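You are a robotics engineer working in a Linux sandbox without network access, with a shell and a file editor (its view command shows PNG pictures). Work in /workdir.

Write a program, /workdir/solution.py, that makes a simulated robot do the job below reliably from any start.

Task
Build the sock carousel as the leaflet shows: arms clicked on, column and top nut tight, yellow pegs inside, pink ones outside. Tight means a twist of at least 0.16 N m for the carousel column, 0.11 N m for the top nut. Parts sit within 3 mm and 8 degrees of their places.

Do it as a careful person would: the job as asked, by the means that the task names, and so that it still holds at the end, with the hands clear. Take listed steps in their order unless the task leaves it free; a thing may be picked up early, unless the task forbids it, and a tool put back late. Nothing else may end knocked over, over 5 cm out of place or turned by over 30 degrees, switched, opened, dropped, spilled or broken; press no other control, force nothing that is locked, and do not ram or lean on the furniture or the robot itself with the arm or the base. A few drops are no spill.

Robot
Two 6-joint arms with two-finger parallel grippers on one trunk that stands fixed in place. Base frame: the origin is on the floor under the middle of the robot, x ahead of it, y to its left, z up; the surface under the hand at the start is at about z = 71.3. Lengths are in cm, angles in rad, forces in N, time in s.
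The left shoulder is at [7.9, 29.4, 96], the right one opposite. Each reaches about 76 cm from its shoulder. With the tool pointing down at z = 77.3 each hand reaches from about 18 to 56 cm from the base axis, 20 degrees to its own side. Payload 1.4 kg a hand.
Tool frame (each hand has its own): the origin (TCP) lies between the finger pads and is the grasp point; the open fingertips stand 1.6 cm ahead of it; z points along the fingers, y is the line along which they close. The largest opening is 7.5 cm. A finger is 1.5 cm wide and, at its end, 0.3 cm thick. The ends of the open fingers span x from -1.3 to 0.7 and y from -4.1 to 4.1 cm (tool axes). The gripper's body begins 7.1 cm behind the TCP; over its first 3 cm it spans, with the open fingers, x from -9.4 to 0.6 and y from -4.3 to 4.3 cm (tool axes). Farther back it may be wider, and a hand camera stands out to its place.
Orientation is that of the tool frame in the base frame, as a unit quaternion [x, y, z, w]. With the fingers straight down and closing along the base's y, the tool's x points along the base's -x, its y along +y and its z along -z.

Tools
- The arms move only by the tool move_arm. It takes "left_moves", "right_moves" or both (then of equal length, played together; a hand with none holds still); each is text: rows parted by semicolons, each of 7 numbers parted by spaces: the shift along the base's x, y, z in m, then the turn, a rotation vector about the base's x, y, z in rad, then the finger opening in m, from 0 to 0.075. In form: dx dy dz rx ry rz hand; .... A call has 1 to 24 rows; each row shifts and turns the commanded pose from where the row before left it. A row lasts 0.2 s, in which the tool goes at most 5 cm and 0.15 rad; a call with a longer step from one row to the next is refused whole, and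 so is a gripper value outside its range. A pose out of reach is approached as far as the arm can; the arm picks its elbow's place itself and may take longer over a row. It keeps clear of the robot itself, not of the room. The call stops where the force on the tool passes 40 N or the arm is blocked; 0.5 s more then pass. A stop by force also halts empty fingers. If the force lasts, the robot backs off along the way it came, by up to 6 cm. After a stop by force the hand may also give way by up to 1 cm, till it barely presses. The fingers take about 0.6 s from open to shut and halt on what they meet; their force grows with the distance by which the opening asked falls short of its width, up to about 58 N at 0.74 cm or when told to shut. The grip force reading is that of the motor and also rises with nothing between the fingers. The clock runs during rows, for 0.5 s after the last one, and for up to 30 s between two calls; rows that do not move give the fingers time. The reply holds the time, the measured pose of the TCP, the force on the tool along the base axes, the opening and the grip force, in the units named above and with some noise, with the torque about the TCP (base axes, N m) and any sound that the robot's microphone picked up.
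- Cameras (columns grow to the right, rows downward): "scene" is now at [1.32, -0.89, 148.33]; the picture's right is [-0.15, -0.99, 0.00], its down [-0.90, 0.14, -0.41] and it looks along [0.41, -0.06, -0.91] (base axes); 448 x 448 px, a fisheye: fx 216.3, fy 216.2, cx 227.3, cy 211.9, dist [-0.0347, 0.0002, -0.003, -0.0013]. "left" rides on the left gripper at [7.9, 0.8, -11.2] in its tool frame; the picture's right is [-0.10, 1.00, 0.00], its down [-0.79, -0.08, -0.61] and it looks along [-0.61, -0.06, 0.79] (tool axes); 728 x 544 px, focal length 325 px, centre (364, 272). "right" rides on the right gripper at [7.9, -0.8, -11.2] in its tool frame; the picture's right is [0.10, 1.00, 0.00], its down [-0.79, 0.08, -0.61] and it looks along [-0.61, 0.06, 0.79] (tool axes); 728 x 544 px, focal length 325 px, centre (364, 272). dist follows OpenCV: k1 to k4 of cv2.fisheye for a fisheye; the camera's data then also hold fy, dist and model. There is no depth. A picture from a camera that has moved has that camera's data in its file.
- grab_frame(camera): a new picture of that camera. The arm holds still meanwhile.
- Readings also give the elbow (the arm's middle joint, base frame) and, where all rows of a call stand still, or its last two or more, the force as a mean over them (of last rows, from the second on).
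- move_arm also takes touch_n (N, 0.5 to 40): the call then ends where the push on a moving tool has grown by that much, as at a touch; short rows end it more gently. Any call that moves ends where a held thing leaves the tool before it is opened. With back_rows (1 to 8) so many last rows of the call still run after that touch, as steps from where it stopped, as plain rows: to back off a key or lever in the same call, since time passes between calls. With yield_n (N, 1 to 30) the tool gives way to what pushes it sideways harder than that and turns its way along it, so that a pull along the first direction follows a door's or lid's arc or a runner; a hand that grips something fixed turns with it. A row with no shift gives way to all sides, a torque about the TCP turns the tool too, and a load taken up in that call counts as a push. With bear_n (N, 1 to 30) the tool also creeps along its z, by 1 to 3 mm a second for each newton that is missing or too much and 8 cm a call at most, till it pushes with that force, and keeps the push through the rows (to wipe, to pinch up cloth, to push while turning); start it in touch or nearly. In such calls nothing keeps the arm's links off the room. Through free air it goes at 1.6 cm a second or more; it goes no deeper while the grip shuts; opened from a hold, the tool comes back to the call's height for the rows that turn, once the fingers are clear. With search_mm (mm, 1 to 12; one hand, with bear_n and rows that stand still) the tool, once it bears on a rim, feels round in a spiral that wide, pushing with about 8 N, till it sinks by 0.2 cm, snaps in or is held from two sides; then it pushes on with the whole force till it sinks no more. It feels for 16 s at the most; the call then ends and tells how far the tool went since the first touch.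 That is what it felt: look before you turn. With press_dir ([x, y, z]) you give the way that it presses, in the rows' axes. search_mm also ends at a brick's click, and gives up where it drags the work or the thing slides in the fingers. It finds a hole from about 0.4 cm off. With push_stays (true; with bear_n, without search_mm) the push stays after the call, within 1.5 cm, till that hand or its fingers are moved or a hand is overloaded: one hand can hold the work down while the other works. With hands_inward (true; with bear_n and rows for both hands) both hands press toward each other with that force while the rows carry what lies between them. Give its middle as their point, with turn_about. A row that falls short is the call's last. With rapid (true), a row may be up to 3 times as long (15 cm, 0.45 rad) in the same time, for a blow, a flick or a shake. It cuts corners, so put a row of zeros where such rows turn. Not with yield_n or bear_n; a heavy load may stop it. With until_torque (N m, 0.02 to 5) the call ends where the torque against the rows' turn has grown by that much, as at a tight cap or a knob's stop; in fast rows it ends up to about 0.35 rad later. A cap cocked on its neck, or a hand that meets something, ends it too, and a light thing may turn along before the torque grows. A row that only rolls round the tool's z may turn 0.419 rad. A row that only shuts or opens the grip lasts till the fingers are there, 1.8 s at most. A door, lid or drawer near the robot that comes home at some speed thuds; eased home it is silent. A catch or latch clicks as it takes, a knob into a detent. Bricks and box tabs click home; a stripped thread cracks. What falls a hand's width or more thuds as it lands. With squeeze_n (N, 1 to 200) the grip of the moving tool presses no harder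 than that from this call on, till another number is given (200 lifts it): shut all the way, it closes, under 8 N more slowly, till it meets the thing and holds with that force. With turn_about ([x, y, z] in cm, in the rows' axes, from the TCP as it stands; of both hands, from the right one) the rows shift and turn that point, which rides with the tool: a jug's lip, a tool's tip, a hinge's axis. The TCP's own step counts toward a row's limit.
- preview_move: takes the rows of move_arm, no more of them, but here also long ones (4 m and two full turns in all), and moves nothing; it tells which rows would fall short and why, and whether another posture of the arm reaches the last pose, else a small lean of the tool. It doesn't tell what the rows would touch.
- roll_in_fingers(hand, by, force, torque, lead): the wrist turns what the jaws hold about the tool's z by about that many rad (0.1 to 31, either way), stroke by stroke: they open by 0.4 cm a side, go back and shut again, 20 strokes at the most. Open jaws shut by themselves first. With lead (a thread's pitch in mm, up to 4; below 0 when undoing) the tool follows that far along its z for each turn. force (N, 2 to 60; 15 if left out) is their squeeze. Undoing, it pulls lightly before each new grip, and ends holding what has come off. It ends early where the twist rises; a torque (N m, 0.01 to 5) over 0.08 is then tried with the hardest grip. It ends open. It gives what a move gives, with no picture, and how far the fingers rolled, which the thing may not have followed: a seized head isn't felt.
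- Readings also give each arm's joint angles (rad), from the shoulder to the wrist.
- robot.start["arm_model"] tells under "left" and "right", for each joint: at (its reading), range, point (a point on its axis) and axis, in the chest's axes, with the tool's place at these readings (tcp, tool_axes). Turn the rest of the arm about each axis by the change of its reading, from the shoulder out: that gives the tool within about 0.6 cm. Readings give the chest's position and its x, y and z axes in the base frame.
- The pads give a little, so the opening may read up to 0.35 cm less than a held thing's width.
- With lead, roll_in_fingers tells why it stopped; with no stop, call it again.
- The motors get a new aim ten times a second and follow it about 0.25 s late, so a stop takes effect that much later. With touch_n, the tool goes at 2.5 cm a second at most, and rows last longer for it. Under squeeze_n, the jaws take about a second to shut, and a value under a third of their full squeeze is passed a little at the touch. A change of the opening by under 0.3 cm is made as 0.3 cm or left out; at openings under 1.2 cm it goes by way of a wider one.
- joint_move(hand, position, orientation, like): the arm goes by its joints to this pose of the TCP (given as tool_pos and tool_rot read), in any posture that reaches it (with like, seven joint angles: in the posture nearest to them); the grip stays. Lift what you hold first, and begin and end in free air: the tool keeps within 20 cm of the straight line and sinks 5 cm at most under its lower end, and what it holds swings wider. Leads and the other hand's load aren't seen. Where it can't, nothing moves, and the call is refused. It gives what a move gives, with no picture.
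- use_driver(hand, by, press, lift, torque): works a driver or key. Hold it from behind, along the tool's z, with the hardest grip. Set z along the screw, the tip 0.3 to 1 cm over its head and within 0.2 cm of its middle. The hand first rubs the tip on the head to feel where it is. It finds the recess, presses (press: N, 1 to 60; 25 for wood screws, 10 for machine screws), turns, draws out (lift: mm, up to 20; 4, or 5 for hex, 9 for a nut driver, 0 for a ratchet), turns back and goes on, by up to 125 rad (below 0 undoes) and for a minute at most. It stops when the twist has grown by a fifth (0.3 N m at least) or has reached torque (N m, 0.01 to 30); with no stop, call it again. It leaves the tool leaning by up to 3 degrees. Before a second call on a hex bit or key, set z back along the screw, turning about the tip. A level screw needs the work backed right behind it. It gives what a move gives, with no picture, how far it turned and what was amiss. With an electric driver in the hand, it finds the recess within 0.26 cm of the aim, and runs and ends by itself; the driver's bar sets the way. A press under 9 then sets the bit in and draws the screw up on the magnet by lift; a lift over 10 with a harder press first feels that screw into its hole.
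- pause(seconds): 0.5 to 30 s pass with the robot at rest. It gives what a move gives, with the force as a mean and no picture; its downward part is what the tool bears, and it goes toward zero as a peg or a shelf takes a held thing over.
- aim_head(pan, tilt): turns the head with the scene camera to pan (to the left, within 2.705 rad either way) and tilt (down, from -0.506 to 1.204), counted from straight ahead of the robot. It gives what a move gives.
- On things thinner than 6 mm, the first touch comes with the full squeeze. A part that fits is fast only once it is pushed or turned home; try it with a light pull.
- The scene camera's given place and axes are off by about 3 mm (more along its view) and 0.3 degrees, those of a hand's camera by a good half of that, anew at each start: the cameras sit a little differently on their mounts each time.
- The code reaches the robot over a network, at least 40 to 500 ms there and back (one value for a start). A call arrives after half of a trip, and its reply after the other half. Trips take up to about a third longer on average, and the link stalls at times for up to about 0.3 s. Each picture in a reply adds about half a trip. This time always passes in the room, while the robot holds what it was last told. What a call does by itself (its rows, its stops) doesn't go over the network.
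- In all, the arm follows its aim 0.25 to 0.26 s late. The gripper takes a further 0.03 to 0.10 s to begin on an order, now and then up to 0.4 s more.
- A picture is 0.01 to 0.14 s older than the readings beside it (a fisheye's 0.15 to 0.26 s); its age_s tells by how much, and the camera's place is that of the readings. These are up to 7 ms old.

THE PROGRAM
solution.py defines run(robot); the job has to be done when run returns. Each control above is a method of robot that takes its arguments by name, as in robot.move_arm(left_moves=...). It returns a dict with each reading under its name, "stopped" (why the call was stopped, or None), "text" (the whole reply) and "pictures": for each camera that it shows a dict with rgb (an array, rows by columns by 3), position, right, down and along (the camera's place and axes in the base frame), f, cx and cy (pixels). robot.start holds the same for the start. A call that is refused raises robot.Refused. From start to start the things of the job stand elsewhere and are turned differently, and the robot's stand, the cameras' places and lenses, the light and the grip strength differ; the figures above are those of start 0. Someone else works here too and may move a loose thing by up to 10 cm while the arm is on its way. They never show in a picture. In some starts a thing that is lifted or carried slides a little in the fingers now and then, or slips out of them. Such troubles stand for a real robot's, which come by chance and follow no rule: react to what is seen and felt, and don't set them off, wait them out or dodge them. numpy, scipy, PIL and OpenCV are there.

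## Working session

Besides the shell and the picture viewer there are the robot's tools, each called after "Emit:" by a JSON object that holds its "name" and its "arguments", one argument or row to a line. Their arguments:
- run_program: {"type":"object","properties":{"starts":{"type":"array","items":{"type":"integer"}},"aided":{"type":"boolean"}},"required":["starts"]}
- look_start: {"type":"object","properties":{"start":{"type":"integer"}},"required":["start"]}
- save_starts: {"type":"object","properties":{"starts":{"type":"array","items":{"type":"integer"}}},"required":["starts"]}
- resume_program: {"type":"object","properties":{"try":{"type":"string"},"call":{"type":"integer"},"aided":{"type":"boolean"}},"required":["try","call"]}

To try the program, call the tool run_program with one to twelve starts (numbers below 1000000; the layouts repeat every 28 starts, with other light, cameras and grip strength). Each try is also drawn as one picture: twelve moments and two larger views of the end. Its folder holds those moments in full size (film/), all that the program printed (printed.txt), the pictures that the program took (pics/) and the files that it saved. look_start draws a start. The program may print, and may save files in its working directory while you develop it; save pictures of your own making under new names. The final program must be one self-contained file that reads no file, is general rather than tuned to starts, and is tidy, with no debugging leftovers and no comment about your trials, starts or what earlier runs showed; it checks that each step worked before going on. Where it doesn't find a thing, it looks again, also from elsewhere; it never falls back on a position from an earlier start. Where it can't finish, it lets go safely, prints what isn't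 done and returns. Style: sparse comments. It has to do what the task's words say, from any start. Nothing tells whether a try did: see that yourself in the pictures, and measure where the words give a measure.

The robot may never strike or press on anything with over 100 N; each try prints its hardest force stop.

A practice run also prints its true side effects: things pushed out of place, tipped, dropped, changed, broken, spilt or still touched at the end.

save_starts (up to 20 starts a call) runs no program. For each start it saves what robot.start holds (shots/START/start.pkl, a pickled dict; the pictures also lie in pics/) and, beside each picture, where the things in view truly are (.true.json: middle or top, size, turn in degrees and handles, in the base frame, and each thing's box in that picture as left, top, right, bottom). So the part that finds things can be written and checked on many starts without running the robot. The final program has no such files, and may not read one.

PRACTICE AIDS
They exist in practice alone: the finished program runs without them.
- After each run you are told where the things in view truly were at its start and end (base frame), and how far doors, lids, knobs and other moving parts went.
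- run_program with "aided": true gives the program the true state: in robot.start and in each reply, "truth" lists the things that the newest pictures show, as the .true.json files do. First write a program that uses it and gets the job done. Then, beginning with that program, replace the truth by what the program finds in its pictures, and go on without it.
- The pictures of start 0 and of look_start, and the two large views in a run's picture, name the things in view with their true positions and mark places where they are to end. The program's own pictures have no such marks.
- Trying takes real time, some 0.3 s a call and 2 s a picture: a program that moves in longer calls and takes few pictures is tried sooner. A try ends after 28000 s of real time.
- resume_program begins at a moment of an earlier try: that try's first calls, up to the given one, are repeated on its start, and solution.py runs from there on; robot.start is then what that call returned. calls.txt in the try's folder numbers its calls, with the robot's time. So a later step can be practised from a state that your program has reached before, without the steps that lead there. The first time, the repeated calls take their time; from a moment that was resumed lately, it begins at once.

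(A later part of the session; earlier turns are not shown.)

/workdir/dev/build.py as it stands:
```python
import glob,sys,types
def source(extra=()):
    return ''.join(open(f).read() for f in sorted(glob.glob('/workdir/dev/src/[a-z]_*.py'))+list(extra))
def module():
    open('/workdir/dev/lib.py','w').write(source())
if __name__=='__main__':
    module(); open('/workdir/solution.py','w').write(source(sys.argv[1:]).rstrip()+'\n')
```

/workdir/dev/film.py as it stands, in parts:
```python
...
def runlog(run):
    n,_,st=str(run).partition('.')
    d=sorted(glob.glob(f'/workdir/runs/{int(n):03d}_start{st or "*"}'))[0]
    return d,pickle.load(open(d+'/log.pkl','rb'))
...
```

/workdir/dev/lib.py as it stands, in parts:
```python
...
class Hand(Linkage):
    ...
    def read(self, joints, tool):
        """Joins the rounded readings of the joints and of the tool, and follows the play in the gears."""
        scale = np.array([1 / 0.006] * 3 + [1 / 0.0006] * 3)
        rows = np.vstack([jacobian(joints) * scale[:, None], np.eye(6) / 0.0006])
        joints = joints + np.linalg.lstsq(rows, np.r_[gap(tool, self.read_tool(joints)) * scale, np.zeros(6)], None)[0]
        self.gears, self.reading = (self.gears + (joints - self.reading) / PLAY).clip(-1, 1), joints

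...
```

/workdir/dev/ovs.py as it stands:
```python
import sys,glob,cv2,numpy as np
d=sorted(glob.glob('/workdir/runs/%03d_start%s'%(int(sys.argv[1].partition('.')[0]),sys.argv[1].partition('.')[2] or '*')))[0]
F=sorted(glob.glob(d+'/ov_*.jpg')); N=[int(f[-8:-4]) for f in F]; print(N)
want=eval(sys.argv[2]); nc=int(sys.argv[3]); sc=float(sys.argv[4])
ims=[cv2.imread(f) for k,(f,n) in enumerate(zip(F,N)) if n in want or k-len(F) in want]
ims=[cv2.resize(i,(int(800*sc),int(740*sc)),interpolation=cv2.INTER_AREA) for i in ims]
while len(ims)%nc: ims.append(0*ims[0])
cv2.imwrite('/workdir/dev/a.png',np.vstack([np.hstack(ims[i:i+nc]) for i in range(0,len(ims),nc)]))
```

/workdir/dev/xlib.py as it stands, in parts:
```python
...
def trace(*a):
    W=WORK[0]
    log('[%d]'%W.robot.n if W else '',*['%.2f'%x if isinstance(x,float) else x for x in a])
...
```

View /workdir/dev/a.png

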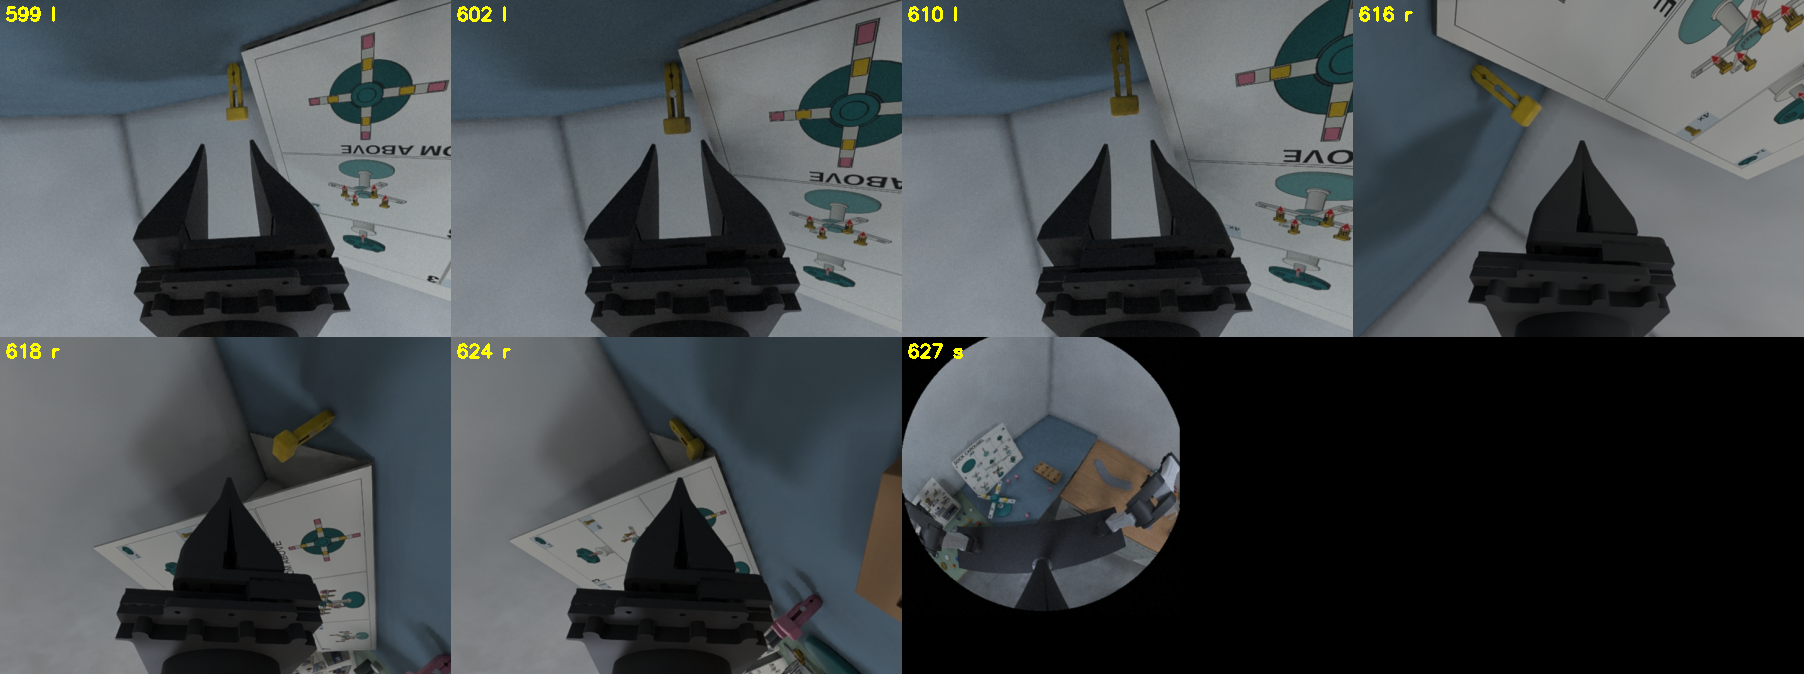

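```bash
cd /workdir && awk -F'[][]' '($2>=110 && $2<=200)' runs/059_start26/trace.txt | grep -v "miss\|land" | cut -c1-200 | head -50; awk -F'[][]' '($2>=575 && $2<=740)' runs/059_start26/trace.txt | grep -v "miss\|land\| met \|held" | cut -c1-200 | head -70
```

```text
[110] move column 2.49 right [1.31] [0.86] [2.85] 0 [33.22 -2.07 75.55]
[115] confirm column 0.67 161.31 0.98 1.00 [ 0.1   0.45 -0.38  0.    0.    0.  ] [-0.01  0.05 -0.24]
[117] confirm column 0.71 176.50 0.98 1.00 [-0.17 -0.1   0.28  0.   -0.   -0.  ] [ 0.02 -0.08  0.28]
[122]    held 0.82 108.00 [ 5.04 -0.04  1.95]
   [122] met 0.90/132 dz -0.14 spun [0. 0. 0.] [0. 0. 0.] [(-31.0, 0)]  ERR column lean 75 along 0.05 prior 0.23 lat 0.05
[128]    held 0.77 108.00 [ 5.02 -0.04  1.97]
   [128] met 0.89/132 dz -0.00 spun [0. 0. 0.] [0. 0. 0.] [(-31.0, 0)]  ERR column lean 75 along 0.05 prior 0.21 lat 0.05
[133]    held 0.77 108.00 [ 5.03 -0.04  1.95]
   [133] met 0.92/132 dz 0.01 spun [0. 0. 0.] [0. 0. 0.] [(-31.0, 0)]  ERR column lean 75 along 0.04 prior 0.19 lat 0.05
[135]    held 0.77 108.00 [ 5.02 -0.04  1.96]
   [135] met 0.88/135 dz 0.00 spun [0. 0. 0.] [0. 0. 0.] [(-31.0, 0)]  ERR column lean 75 along -0.01 prior 0.14 lat 0.02
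[136] dip 0.07 [ 0.1 -1.   4. ] [([29.6, 15.0, 83.5], -112.0, 2, 77.5)]
   [137] met 0.92/170 dz -0.08 spun [0. 0. 0.] [0. 0. 0.] [(-31.0, 0)]  ERR column lean 75 along 0.07 prior 0.22 lat 0.07
[137] sunk 0.01 [-0.02 -0.04  0.  ] [ 0.    0.02 -0.01]
[139]    held 0.79 108.00 [ 5.01 -0.04  1.96]
   [139] met 0.91/125 dz -0.06 spun [0. 0. 0.] [0. 0. 0.] [(-31.0, 0)]  ERR column lean 75 along 0.07 prior 0.21 lat 0.04
[144]    held 0.78 109.00 [ 5.03 -0.04  1.93]
   [144] met 0.94/132 dz 0.01 spun [0. 0. 0.] [0. 0. 0.] [(-31.0, 0)]  ERR column lean 75 along -0.03 prior 0.12 lat 0.07
[149]    held 0.78 112.00 [ 5.03 -0.05  1.9 ]
   [149] met 0.90/135 dz 0.01 spun [0. 0. 0.] [0. 0. 0.] [(-31.0, 0)]  ERR column lean 75 along -0.03 prior 0.12 lat 0.05
[154]    held 0.82 123.00 [ 5.05 -0.05  1.84]
   [154] met 0.92/134 dz -0.01 spun [0. 0. 0.] [0. 0. 0.] [(-31.0, 0)]  ERR column lean 75 along -0.08 prior 0.07 lat 0.07
[157]    held 0.83 123.00 [ 5.04 -0.05  1.85]
   [157] met 0.86/133 dz -0.04 spun [0. 0. 0.] [0. 0. 0.] [(-31.0, 0)]  ERR column lean 75 along -0.03 prior 0.12 lat 0.07
[158] dip 0.10 [-0.6 -2.4  4.4] [([29.6, 15.1, 83.6], -115.0, 4, 77.5)]
   [159] met 0.93/168 dz -0.08 spun [0. 0. 0.] [0. 0. 0.] [(-31.0, 0)]  ERR column lean 75 along -0.06 prior 0.09 lat 0.13
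[159] sunk 0.07 [-0.08 -0.16  0.02] [ 0.02 -0.15 -0.07]
[161]    held 0.78 106.00 [4.93 0.05 1.89]
   [161] met 0.89/180 dz -0.02 spun [0. 0. 0.] [0. 0. 0.] [(-31.0, 0)]  ERR column lean 75 along -0.00 prior 0.02 lat 0.06
[166]    held 0.77 106.00 [4.94 0.04 1.86]
   [166] met 0.90/175 dz 0.03 spun [0. 0. 0.] [0. 0. 0.] [(-31.0, 0)]  ERR column lean 75 along -0.07 prior -0.05 lat 0.02
[171]    held 0.81 106.00 [4.94 0.03 1.87]
   [171] met 0.93/177 dz -0.02 spun [0. 0. 0.] [0. 0. 0.] [(-31.0, 0)]  ERR column lean 75 along -0.01 prior 0.02 lat 0.06
[176]    held 0.81 106.00 [4.93 0.02 1.89]
   [176] met 0.89/137 dz -0.06 spun [0. 0. 0.] [0. 0. 0.] [(-31.0, 0)]  ERR column lean 75 along -0.03 prior -0.02 lat 0.06
[181]    held 0.79 106.00 [4.93 0.02 1.88]
   [181] met 0.85/139 dz -0.06 spun [0. 0. 0.] [0. 0. 0.] [(-31.0, 0)]  ERR column lean 75 along -0.06 prior -0.04 lat 0.07
[186] dip 0.02 [-1.8 -1.9  3.5] [([29.7, 15.2, 83.6], -115.0, 4, 77.5)]
   [187] met 0.92/168 dz -0.11 spun [0. 0. 0.] [0. 0. 0.] [(-31.0, 0)]  ERR column lean 75 along 0.03 prior 0.05 lat 0.03
[187] sunk -0.02 [-0.09 -0.17  0.02] [0.01 0.07 0.02]
[189]    held 0.82 105.00 [4.94 0.02 1.85]
   [189] met 0.89/133 dz -0.02 spun [0. 0. 0.] [0. 0. 0.] [(-31.0, 0)]  ERR column lean 75 along -0.09 prior -0.07 lat 0.06
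[194]    held 0.80 105.00 [4.93 0.02 1.87]
   [194] met 0.88/137 dz -0.00 spun [0. 0. 0.] [0. 0. 0.] [(-31.0, 0)]  ERR column lean 75 along -0.04 prior -0.03 lat 0.05
[199]    held 0.77 105.00 [4.93 0.01 1.87]
   [199] met 0.88/136 dz -0.01 spun [0. 0. 0.] [0. 0. 0.] [(-31.0, 0)]  ERR column lean 75 along 0.00 prior 0.01 lat 0.04
[575] skew [-2.89  0.    0.51  0.  ]
[575] seated [-0.1  0.3  1.9] [([34.1, 19.1, 86.5], 43.0, 2, 86.0)]
[579] move arm 5.71 right [0.17] [0.02] [1.8] None [37.35 -1.39 74.5 ]
[584] confirm arm 0.99 120.00 1.00 0.81 [ 0.17 -0.04 -0.03 -0.    0.   -0.  ] [-0.    0.01 -0.02]
[587] confirm arm 0.96 172.00 0.99 0.99 [-0.04  0.27  0.03 -0.    0.    0.01] [ 0.   -0.01  0.03]
[593] move arm 3.08 left [0.] [0.] [1.8] 3 [33.88  1.24 74.5 ]
[599] confirm arm 0.99 114.00 0.99 1.00 [ 0.01  0.05  0.03 -0.    0.    0.  ] [ 0.01  0.01 -0.02]
[601] confirm arm 0.99 134.00 0.99 1.00 [-0.04 -0.18  0.05  0.    0.   -0.  ] [-0.03 -0.02  0.05]
[615] dip 0.80 [-1.   0.3  3.3] [([34.1, 10.8, 86.4], -44.0, 2, 85.7)]
[616] sunk 0.79 [-0.01  0.01  0.03] [-0.08  0.03 -0.79]
[616] square [ 0.    0.    0.   -0.02 -0.27 -0.65] [-1.   0.3  3.3]
[617] push 6 [-1.3  0.3  9.9] 
[618] push 12 [ 0.5 -1.3 16.5] snap
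[620] skew [-2.89  0.    0.51  0.96]
[620] seated [-0.5  0.7  2.7] [([34.1, 10.8, 86.3], -44.0, 2, 85.6)]
[624] move arm 8.68 right [0.7] [0.24] [0.] None [ 65.75 -16.45  74.5 ]
[629] confirm arm 0.99 148.00 0.98 1.00 [ 0.12 -0.13 -0.03 -0.   -0.    0.  ] [-0. -0.  0.]
[633] drag from [-0.14 -0.06 -0.   -0.    0.01 -0.  ] [-1.   0.8  5.1] [([66.8, -16.0, 74.5], -67.0, 0, 74.0)]
[634] drag to [-7.61 -5.66 -0.93  0.    0.03  0.  ] [ 5.1  2.  -1.6] [-6.89 -5.79  0.  ]
[636] dragged [([66.6, -16.1, 74.5], -67.0, 0, 74.0)]
[636] move arm 9.91 right [0.7] [0.24] [0.] None [ 65.96 -16.55  74.5 ]
[638] confirm arm 0.99 152.00 0.99 1.00 [ 0.05 -0.01 -0.09  0.   -0.    0.  ] [-0. -0.  0.]
[641] drag from [-0.21 -0.    0.1  -0.    0.01  0.  ] [-4.3 -1.5  6.9] [([66.9, -16.1, 74.5], -67.0, 0, 74.0)]
[642] drag to [-7.5  -5.79 -0.84  0.01  0.04  0.  ] [ 4.9  1.2 -1.2] [-6.89 -5.79  0.  ]
[644] dragged [([66.7, -16.2, 74.5], -67.0, 0, 74.0)]
[644] move arm 9.99 right [0.7] [0.24] [0.] None [ 66.08 -16.57  74.5 ]
[646] confirm arm 0.99 152.00 0.99 1.00 [ 0.02 -0.05 -0.05  0.   -0.    0.  ] [-0. -0.  0.]
[649] drag from [-0.13 -0.06  0.09 -0.    0.01 -0.  ] [-0.2  0.6  5.5] [([66.9, -16.1, 74.5], -67.0, 0, 74.0)]
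[650] drag to [-7.51 -5.61 -0.89  0.    0.04  0.  ] [ 4.9  1.8 -2.8] [-6.89 -5.79  0.  ]
[652] dragged [([66.7, -16.2, 74.5], -67.0, 0, 74.0)]
[652] move arm 9.91 right [0.7] [0.24] [0.] None [ 66.   -16.63  74.5 ]
[654] confirm arm 0.99 152.00 0.99 1.00 [ 0.12  0.06 -0.08  0.   -0.    0.  ] [-0. -0.  0.]
[657] drag from [-0.24 -0.09  0.13 -0.    0.01 -0.  ] [-2.5  0.4  8.2] [([66.7, -16.2, 74.5], -67.0, 0, 74.0)]
[658] drag to [-7.4  -5.59 -0.86  0.01  0.03  0.  ] [ 4.6  1.5 -1.3] [-6.89 -5.79  0.  ]
[660] dragged [([66.4, -16.3, 74.5], -67.0, 0, 74.0)]
[660] move arm 9.77 right [0.7] [0.24] [0.] None [ 65.77 -16.78  74.5 ]
[662] confirm arm 0.99 152.00 0.99 1.00 [ 0.07 -0.03 -0.06  0.   -0.   -0.  ] [-0. -0.  0.]
[666] drag from [-0.23 -0.09  0.05 -0.    0.01 -0.  ] [-3.6 -0.5  5.6] [([66.6, -16.3, 74.5], -67.0, 0, 74.0)]
[667] drag to [-7.6  -5.59 -0.86  0.    0.04  0.  ] [ 5.4  1.9 -1.6] [-6.89 -5.79  0.  ]
[669] dragged [([66.6, -16.3, 74.5], -68.0, 0, 74.0)]
[669] move arm 9.85 right [0.7] [0.24] [0.] None [ 65.95 -16.73  74.5 ]
[671] confirm arm 0.99 154.00 0.99 1.00 [ 0.   -0.07 -0.03  0.   -0.    0.  ] [ 0.  0. -0.]
[675] drag from [-0.2  -0.09  0.08 -0.    0.01 -0.  ] [ 0.  -0.4  5.2] [([66.8, -16.3, 74.5], -68.0, 0, 74.0)]
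[676] drag to [-9.39 -3.13 -0.91 -0.01  0.03  0.  ] [ 4.7  1.6 -0.8] [-8.46 -3.08  0.  ]
[678] dragged [([66.5, -16.4, 74.5], -68.0, 0, 74.0)]
[678] move arm 9.78 right [0.7] [0.24] [0.] None [ 65.88 -16.82  74.5 ]
[680] confirm arm 0.99 152.00 0.99 1.00 [-0.03  0.18 -0.06 -0.   -0.   -0.01] [-0. -0.  0.]
[684] drag from [ 0.    0.07  0.12 -0.    0.   -0.  ] [-0.9 -0.3  5.2] [([66.7, -16.3, 74.5], -68.0, 0, 74.0)]
[685] drag to [-7.65 -5.66 -0.87  0.    0.03  0.  ] [ 5.6  2.3 -0.7] [-6.89 -5.79  0.  ]
[687] dragged [([66.1, -16.6, 74.5], -67.0, 0, 74.0)]
[687] move arm 8.47 right [0.7] [0.24] [0.] None [ 65.44 -16.98  74.5 ]
[689] confirm arm 0.99 152.00 0.99 1.00 [ 0.09  0.01 -0.02  0.   -0.    0.  ] [-0. -0.  0.]
[692] drag from [-0.18 -0.07  0.05 -0.    0.01 -0.  ] [-0.6 -0.3  6.7] [([66.3, -16.5, 74.5], -67.0, 0, 74.0)]
[693] drag to [-7.71 -5.71 -0.9   0.    0.04  0.01] [ 3.9  1.4 -1.3] [-6.89 -5.79  0.  ]
[695] dragged [([66.3, -16.5, 74.5], -68.0, 0, 74.0)]
[695] move arm 9.70 right [0.7] [0.24] [0.] None [ 65.66 -16.98  74.5 ]
[697] confirm arm 0.98 152.00 0.99 1.00 [ 0.08 -0.04 -0.04  0.   -0.   -0.  ] [-0. -0.  0.]
[699] drag from [-0.55 -0.11 -0.1  -0.    0.02 -0.  ] [-4.   0.2  4.9] [([66.6, -16.5, 74.5], -67.0, 0, 74.0)]
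[700] drag to [-7.58 -5.53 -0.88  0.    0.03  0.  ] [ 5.3  1.7 -0.7] [-6.89 -5.79  0.  ]
[702] dragged [([66.7, -16.5, 74.5], -67.0, 0, 74.0)]
[702] move arm 9.80 right [0.7] [0.24] [0.] None [ 66.07 -16.92  74.5 ]
[704] confirm arm 0.99 154.00 0.99 1.00 [ 0.02 -0.03 -0.05  0.   -0.   -0.  ] [-0. -0.  0.]
[707] drag from [-0.41 -0.1   0.08 -0.    0.02 -0.  ] [-4.7 -1.1  4.8] [([66.9, -16.4, 74.5], -67.0, 0, 74.0)]
[708] drag to [-7.66 -5.6  -0.85  0.01  0.03  0.01] [ 4.9  1.5 -1.4] [-6.89 -5.79  0.  ]
[710] dragged [([66.9, -16.4, 74.5], -67.0, 0, 74.0)]
[710] move arm 9.91 right [0.7] [0.24] [0.] None [ 66.29 -16.86  74.5 ]
[712] confirm arm 0.99 154.00 0.99 1.00 [ 0.02 -0.03 -0.05  0.   -0.   -0.01] [-0. -0.  0.]
[716] drag from [-0.32 -0.06  0.09 -0.    0.02 -0.  ] [-1.2  0.2  4.4] [([67.1, -16.4, 74.5], -67.0, 0, 74.0)]
[717] drag to [-9.07 -3.   -0.88 -0.    0.03  0.  ] [ 5.8  1.3 -1.6] [-8.46 -3.08  0.  ]
[719] dragged [([66.0, -16.9, 74.9], -67.0, 90, 74.0)]
```

```bash
cd /workdir && cat > /tmp/t.py <<'E'
import glob,re
for f in sorted(glob.glob('runs/05*/trace.txt')):
    L=open(f).read().split('\n'); mv=None
    for i,l in enumerate(L):
        if '] move ' in l: mv=l
        if 'drag from' in l and i+2<len(L) and '059_start26' not in f:
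            g=lambda s: re.findall(r'\(\[([^\]]*)\], ([-\d.]+), (\d+)',s)[:1]
            print(f[5:17],re.sub(r' +',' ',mv)[:48],'| z',re.findall(r'\[([^\]]*)\]',l)[1].split()[2],g(l),'way',re.findall(r'\[([^\]]*)\]',L[i+1])[-1],g(L[i+2]))
E
python3 /tmp/t.py; sed -n 1,200p dev/src/b_shapes.py | sed -n 95,180p; dev/py dev/film.py 59.26 "[629,636,719,726]" 2 1.0 "(0,0,728,400)" >/dev/null
```

```text
051_start0/t [236] move hub 65.72 left [0.91] [0.41] [0.] Non | z 0.15 [('74.9, 6.6, 75.1', '25.0', '0')] way -1.69  0.62  0.   [('72.1, 7.9, 75.1', '24.0', '0')]
051_start0/t [268] move hub 5.54 left [0.91] [0.41] [0.] None | z 1.79 [('72.1, 7.9, 75.1', '24.0', '0')] way -8.46 -3.08  0.   [('72.1, 7.9, 75.1', '24.0', '0')]
051_start0/t [277] move hub 5.72 left [0.91] [0.41] [0.] None | z -0.28 [('72.9, 7.5, 75.1', '25.0', '0')] way -4.6  -3.86  0.   [('68.1, 3.7, 75.1', '27.0', '0')]
051_start4/t [337] move arm 6.97 right [0.8] [0.32] [0.] None | z -0.41 [('70.4, -4.2, 74.5', '-5.0', '0')] way -1.5 -2.6  0.  [('69.3, -6.2, 74.5', '-2.0', '0')]
051_start6/t [519] move nut 7.80 left [0.91] [0.41] [0.] None | z -0.11 [('67.8, 3.6, 75.0', '-68.0', '0')] way  0.6  -1.04  0.   [('67.8, 3.7, 75.0', '-68.0', '0')]
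051_start6/t [540] move nut 9.77 left [0.91] [0.41] [0.] None | z -1.51 [('67.8, 3.7, 75.0', '-68.0', '0')] way  0.52 -2.95  0.   [('69.0, 1.8, 75.0', '-61.0', '0')]
055_start11/ [203] move hub 8.56 right [0.91] [0.41] [0.] Non | z -0.42 [('70.6, -4.3, 75.1', '-39.0', '0')] way -2.3   1.93  0.   [('68.6, -2.7, 75.1', '-41.0', '0')]
058_start0/t [187] move hub 67.53 left [0.91] [0.41] [0.] Non | z -0.18 [('74.9, 6.6, 75.1', '26.0', '1')] way -1.69  0.62  0.   [('72.0, 8.0, 77.5', '26.0', '2')]
058_start17/ [376] move arm 6.86 right [0.8] [0.32] [0.] None | z -0.29 [('19.8, -22.3, 74.5', '93.0', '0')] way 5.64 2.05 0.   [('25.2, -20.3, 74.5', '76.0', '0')]
059_start0/t [166] move hub 67.67 left [0.91] [0.41] [0.] Non | z -0.02 [('75.0, 6.7, 75.1', '25.0', '0')] way -1.69  0.62  0.   [('72.2, 7.8, 75.1', '26.0', '0')]
059_start0/t [224] move hub 6.51 left [0.91] [0.41] [0.] None | z -0.23 [('72.3, 7.8, 75.1', '26.0', '0')] way -4.6  -3.86  0.   [('68.1, 4.5, 75.1', '27.0', '0')]
059_start10/ [453] move arm 49.20 left [0.52] [0.14] [0.] Non | z -0.19 [('20.4, -10.3, 74.5', '-92.0', '0')] way 0.52 2.95 0.   [('20.6, -8.6, 74.5', '-91.0', '0')]
059_start10/ [465] move arm 48.89 right [0.52] [0.14] [0.] No | z -0.23 [('20.6, -8.6, 74.5', '-91.0', '0')] way 0.52 2.95 0.   [('21.0, -6.2, 74.5', '-88.0', '0')]
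059_start10/ [496] move arm 6.06 right [0.26] [0.03] [0.] Non | z -0.17 [('21.0, -6.2, 74.5', '-88.0', '0')] way  2.82 -1.03  0.   [('22.7, -7.0, 74.5', '-85.0', '0')]
059_start12/ [616] move yellow peg 24.60 right [1.13] [0.64]  | z 0.09 [] way -4.6  -3.86  0.   []
            .solid(ring(1.32, 0.93), ring(1.32, 7.8))
            .solid(ring(1.32, 7.8), ring(1.61, 8.05), ring(1.61, COLLAR_TOP))
            .solid(ring(0.5, COLLAR_TOP, 16), ring(0.5, SPINDLE_TOP - 0.2, 16), ring(0.33, SPINDLE_TOP, 16))
            .solid(ring(0.28, SPINDLE_TOP, 12), ring(0.28, COLUMN_TOP, 12)))


def pins_shape(shape, shown):
    for x, y, _ in ring(PIN_RADIUS, 0, 4):
        shape.solid(oblong(0.38, 0.38, HUB_TOP, x, y), oblong(0.38, 0.38, PIN_TOP - 0.1, x, y),
                    oblong(0.28, 0.28, PIN_TOP, x, y), creases=[0, 1] * shown, outline=shown)
    return shape


def disc_shape():
    return (Shape().solid(ring(2.9, 0, 48), ring(2.9, HUB_TOP, 48), creases=[1])
            .hole(ring(0.5, HUB_TOP, 16)).hole(ring(0.5, 0, 16), -Z))


def arm_shape():
    shape = Shape().solid(oblong(ARM_END, 0.9, 0), oblong(ARM_END, 0.9, ARM_TOP), creases=[1], outline=False)
    shape.hole(oblong(0.42, 0.42, ARM_TOP, PIN_HOLE))
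    for x in PEG_HOLES.values():
        shape.hole(oblong(0.64, 0.44, ARM_TOP, x))
    return shape


def nut_shape():
    return (Shape().solid(ring(2.6, 0, 48), ring(2.6, 0.28, 48), creases=[1])
            .solid(ring(1.37, 0.28), ring(1.43, NUT_TOP - 0.22), ring(1.24, NUT_TOP), creases=[0]))


def rounded_box(half, radius, z):
    """The level outlines of a box with rounded edges whose middle is at height z."""
    polar, around = np.radians(np.mgrid[15:180:30, 15:360:30])
    ball = np.sin(polar)[..., None] * outward(around) - np.cos(polar)[..., None] * Z
    return radius * ball + np.sign(ball) * np.subtract(half, radius) + z * Z


def peg_shape():
    return (Shape().solid(oblong(0.26, 0.37, 0), oblong(0.59, 0.38, 0.66), oblong(0.59, 0.38, PEG_NECK + 0.02))
            .solid(*rounded_box((1.0, 0.7, 0.65), 0.21, (PEG_NECK + PEG_TOP) / 2)))


@dataclass(eq=False)
class Kind:
    """fold: its symmetry about z. rests: the ways it lies on a table, each with the yaws to try and a handicap.
    perches: rough tilts in which it may lie on, or lean against, something else."""
    name: str
    colour: str
    count: int
    shape: Shape
    fold: int
    rests: list
    perches: np.ndarray = ()

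    def __post_init__(self):
        self.shape.colour = self.colour

    def like(self, frame, model):
        """The same pose, turned by the part's symmetry to lie nearest to model."""
        local = frame[:3, :3].T @ model[:3, :3]
        angle = np.arctan2(local[1, 0] - local[0, 1], local[0, 0] + local[1, 1])
        return frame @ about(Z, angle - wrap(angle, 2 * PI / self.fold) if self.fold else angle)


def yaws(count, span):
    return np.arange(count) * span / count


UPRIGHT, FLIPPED = np.eye(4), about(X, PI)
PEG_RESTS = [(UPRIGHT, yaws(12, PI), 0), (about(X, PI / 2 - 0.07), yaws(24, 2 * PI), 0.04),
             (about(Y, PI / 2 - 0.115), yaws(24, 2 * PI), 0.06)]
PEG_PERCHES = [about(axis, tilt) for axis in (X, Y) for tilt in (0.4, 0.8, 1.15, 1.5, 1.9)]
FOOT = Kind('foot', 'teal', 1, foot_shape(), 0, [(UPRIGHT, [0], 0)])
COLUMN = Kind('column', 'white', 1, column_shape(), 0,
              [(about(Y, PI / 2 + 0.01), yaws(36, 2 * PI), 0), (UPRIGHT, [0], 0)], about(Y, [1.33, 1.58, 1.83]))
HUB = Kind('hub', 'teal', 1, pins_shape(disc_shape(), False), 0, [(UPRIGHT, [0], 0)], [UPRIGHT])
DISC, PINS = disc_shape(), pins_shape(Shape(), True)
ARM = Kind('arm', 'white', 4, arm_shape(), 1, [(UPRIGHT, yaws(48, 2 * PI), 0)], about(Y, [-0.22, 0, 0.22]))
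NUT = Kind('nut', 'teal', 1, nut_shape(), 0, [(UPRIGHT, [0], 0)], [UPRIGHT])
PEGS = {colour: Kind(colour + ' peg', colour, 4, peg_shape(), 2, PEG_RESTS, PEG_PERCHES) for colour in PEG_HOLES}
BLOCK = Kind('peg block', 'wood', 1, Shape().solid(oblong(4.5, 9, 0), oblong(4.5, 9, 2.4), creases=[1]), 2,
             [(UPRIGHT, yaws(30, PI), 0)])
KINDS = [FOOT, COLUMN, HUB, ARM, NUT, *PEGS.values(), BLOCK]
```

View /workdir/dev/a.png

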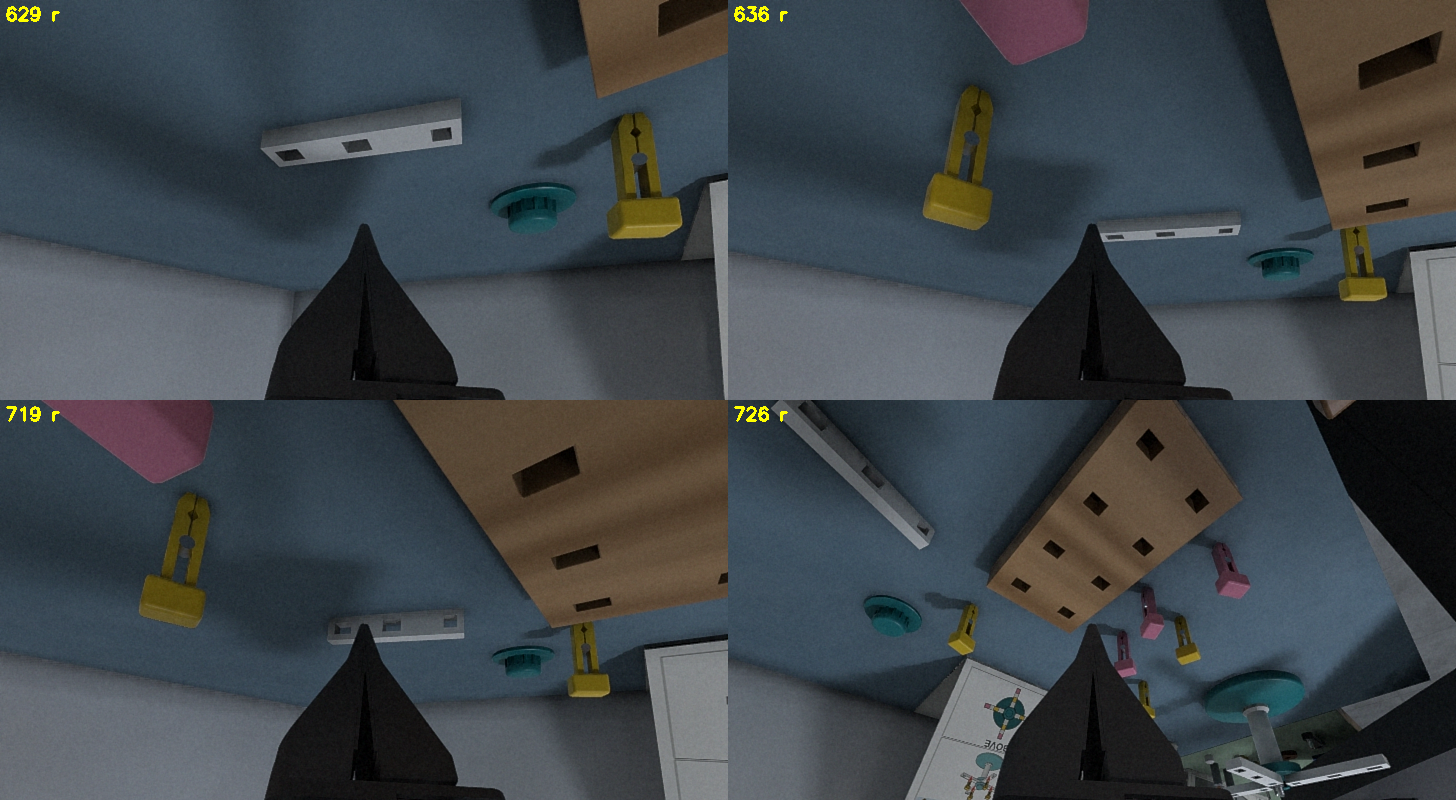

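```bash
cd /workdir && grep -n "dip\|sunk\|move \|seated" runs/059_start26/trace.txt | sed -n 4,40p | cut -c1-160; cat > /tmp/t.py <<'E'
from replay import *
d,L=runlog('59.26')
for e in L['log']:
    if e['n'] in (135,137,159,187):
        for t in e['r']['truth']:
            if 'column' in t['name'] or 'foot' in t['name']: print(e['n'],{k:v for k,v in t.items() if k not in ('box','name')})
E
dev/py /tmp/t.py | cut -c1-400; dev/py dev/ovs.py 59.26 "[135,137,159,187]" 2 1.0 >/dev/null; dev/py dev/mounts.py 2>/dev/null | grep -i column | head -40
```

```text
32:[110] move column 2.49 right [1.31] [0.86] [2.85] 0 [33.22 -2.07 75.55]
48:[136] dip 0.07 [ 0.1 -1.   4. ] [([29.6, 15.0, 83.5], -112.0, 2, 77.5)]
50:[137] sunk 0.01 [-0.02 -0.04  0.  ] [ 0.    0.02 -0.01]
66:[158] dip 0.10 [-0.6 -2.4  4.4] [([29.6, 15.1, 83.6], -115.0, 4, 77.5)]
68:[159] sunk 0.07 [-0.08 -0.16  0.02] [ 0.02 -0.15 -0.07]
84:[186] dip 0.02 [-1.8 -1.9  3.5] [([29.7, 15.2, 83.6], -115.0, 4, 77.5)]
86:[187] sunk -0.02 [-0.09 -0.17  0.02] [0.01 0.07 0.02]
99:[205] dip 0.05 [-1.3 -3.2  4.3] [([29.6, 15.1, 83.6], -115.0, 4, 77.5)]
101:[206] sunk -0.04 [-0.11 -0.2   0.02] [-0.    0.03  0.04]
117:[229] dip 0.03 [-1.4 -2.5  4.6] [([29.7, 15.1, 83.6], -115.0, 4, 77.5)]
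119:[230] sunk -0.04 [-0.11 -0.21  0.03] [ 0.01 -0.06  0.04]
129:[243] dip 0.02 [ 0.1 -1.4  3.4] [([29.6, 15.1, 83.6], -115.0, 5, 77.5)]
131:[244] sunk -0.04 [-0.13 -0.25  0.03] [-0.05 -0.07  0.04]
144:[262] dip 0.05 [-0.9 -2.1  4.5] [([29.6, 15.1, 83.6], -115.0, 5, 77.5)]
146:[263] sunk -0.04 [-0.13 -0.26  0.03] [-0.06 -0.07  0.04]
159:[280] dip 0.08 [-2.3 -0.7  4.3] [([29.5, 14.8, 83.6], -115.0, 3, 77.5)]
161:[281] sunk -0.04 [-0.15 -0.29  0.03] [-0.11 -0.21  0.04]
171:[294] dip 0.02 [-1.9 -1.   3.4] [([29.5, 14.8, 83.6], -115.0, 3, 77.5)]
173:[295] sunk -0.03 [-0.17 -0.34  0.04] [-0.09 -0.19  0.03]
189:[315] dip 0.06 [-1.1 -2.5  5.4] [([29.5, 14.8, 83.6], -115.0, 4, 77.5)]
191:[316] sunk -0.04 [-0.18 -0.36  0.04] [-0.13 -0.26  0.04]
198:[331] move column 2.38 right [1.31] [0.86] [2.85] 0 [33.21 -2.77 75.61]
214:[356] dip 0.13 [-2.3 -2.8  4.4] [([29.5, 15.0, 83.5], -113.0, 1, 77.6)]
216:[357] sunk 0.06 [-0.02 -0.04  0.  ] [-0.03  0.02 -0.06]
229:[375] dip 0.05 [-2.8 -2.3  3. ] [([29.5, 15.0, 83.5], -113.0, 2, 77.5)]
231:[376] sunk 0.01 [-0.06 -0.12  0.02] [-0.   -0.   -0.01]
241:[388] dip 0.11 [-2.6 -2.8  4.2] [([29.4, 14.9, 83.5], -113.0, 2, 77.5)]
243:[389] sunk 0.01 [-0.08 -0.17  0.02] [-0.07 -0.06 -0.01]
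256:[404] dip 0.09 [-1.3 -3.1  4.6] [([29.6, 14.8, 83.6], -114.0, 2, 77.5)]
258:[405] sunk 0.00 [-0.1  -0.21  0.03] [-0.03 -0.1  -0.  ]
268:[416] dip 0.30 [-0.1 -1.1  2.5] [([29.6, 15.1, 83.4], -113.0, 1, 77.4)]
270:[417] sunk 0.34 [ 0.1   0.19 -0.02] [ 0.05  0.35 -0.34]
275:[422] seated [-0.7 -2.7  0. ] [([29.8, 15.0, 82.5], -114.0, 0, 76.6)]
302:[486] move hub 1.04 left [0.52] [0.14] [5.8] 0 [55.33  3.63 75.06]
315:[502] dip 0.77 [-1.3  0.6  0. ] [([29.7, 15.1, 88.4], -60.0, 3, 87.2)]
317:[503] sunk 0.74 [-0.03  0.02  0.02] [-0.21  0.16 -0.74]
328:[514] seated [-0.3 -0.1  0.5] [([29.9, 15.0, 85.8], -60.0, 0, 84.7)]
135 {'centre': [29.6, 15.0, 75.8], 'size': [13.2, 13.2, 3.6], 'yaw': -48.0, 'tilt': 0, 'foot_top_z': [74.0, 77.6]}
135 {'centre': [29.6, 15.1, 83.9], 'size': [3.4, 3.4, 11.9], 'yaw': -112.0, 'tilt': 2, 'foot_top_z': [77.9, 89.9]}
137 {'centre': [29.6, 15.0, 75.8], 'size': [13.2, 13.2, 3.6], 'yaw': -48.0, 'tilt': 0, 'foot_top_z': [74.0, 77.6]}
137 {'centre': [29.6, 15.0, 83.5], 'size': [3.4, 3.4, 11.9], 'yaw': -112.0, 'tilt': 2, 'foot_top_z': [77.5, 89.5]}
159 {'centre': [29.6, 15.0, 75.8], 'size': [13.2, 13.2, 3.6], 'yaw': -48.0, 'tilt': 0, 'foot_top_z': [74.0, 77.6]}
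159 {'centre': [29.6, 15.1, 83.6], 'size': [3.4, 3.4, 11.9], 'yaw': -115.0, 'tilt': 4, 'foot_top_z': [77.5, 89.6]}
187 {'centre': [29.6, 15.0, 75.8], 'size': [13.2, 13.2, 3.6], 'yaw': -48.0, 'tilt': 0, 'foot_top_z': [74.0, 77.6]}
187 {'centre': [29.7, 15.2, 83.6], 'size': [3.4, 3.4, 11.9], 'yaw': -115.0, 'tilt': 4, 'foot_top_z': [77.5, 89.6]}
['column'] 
```

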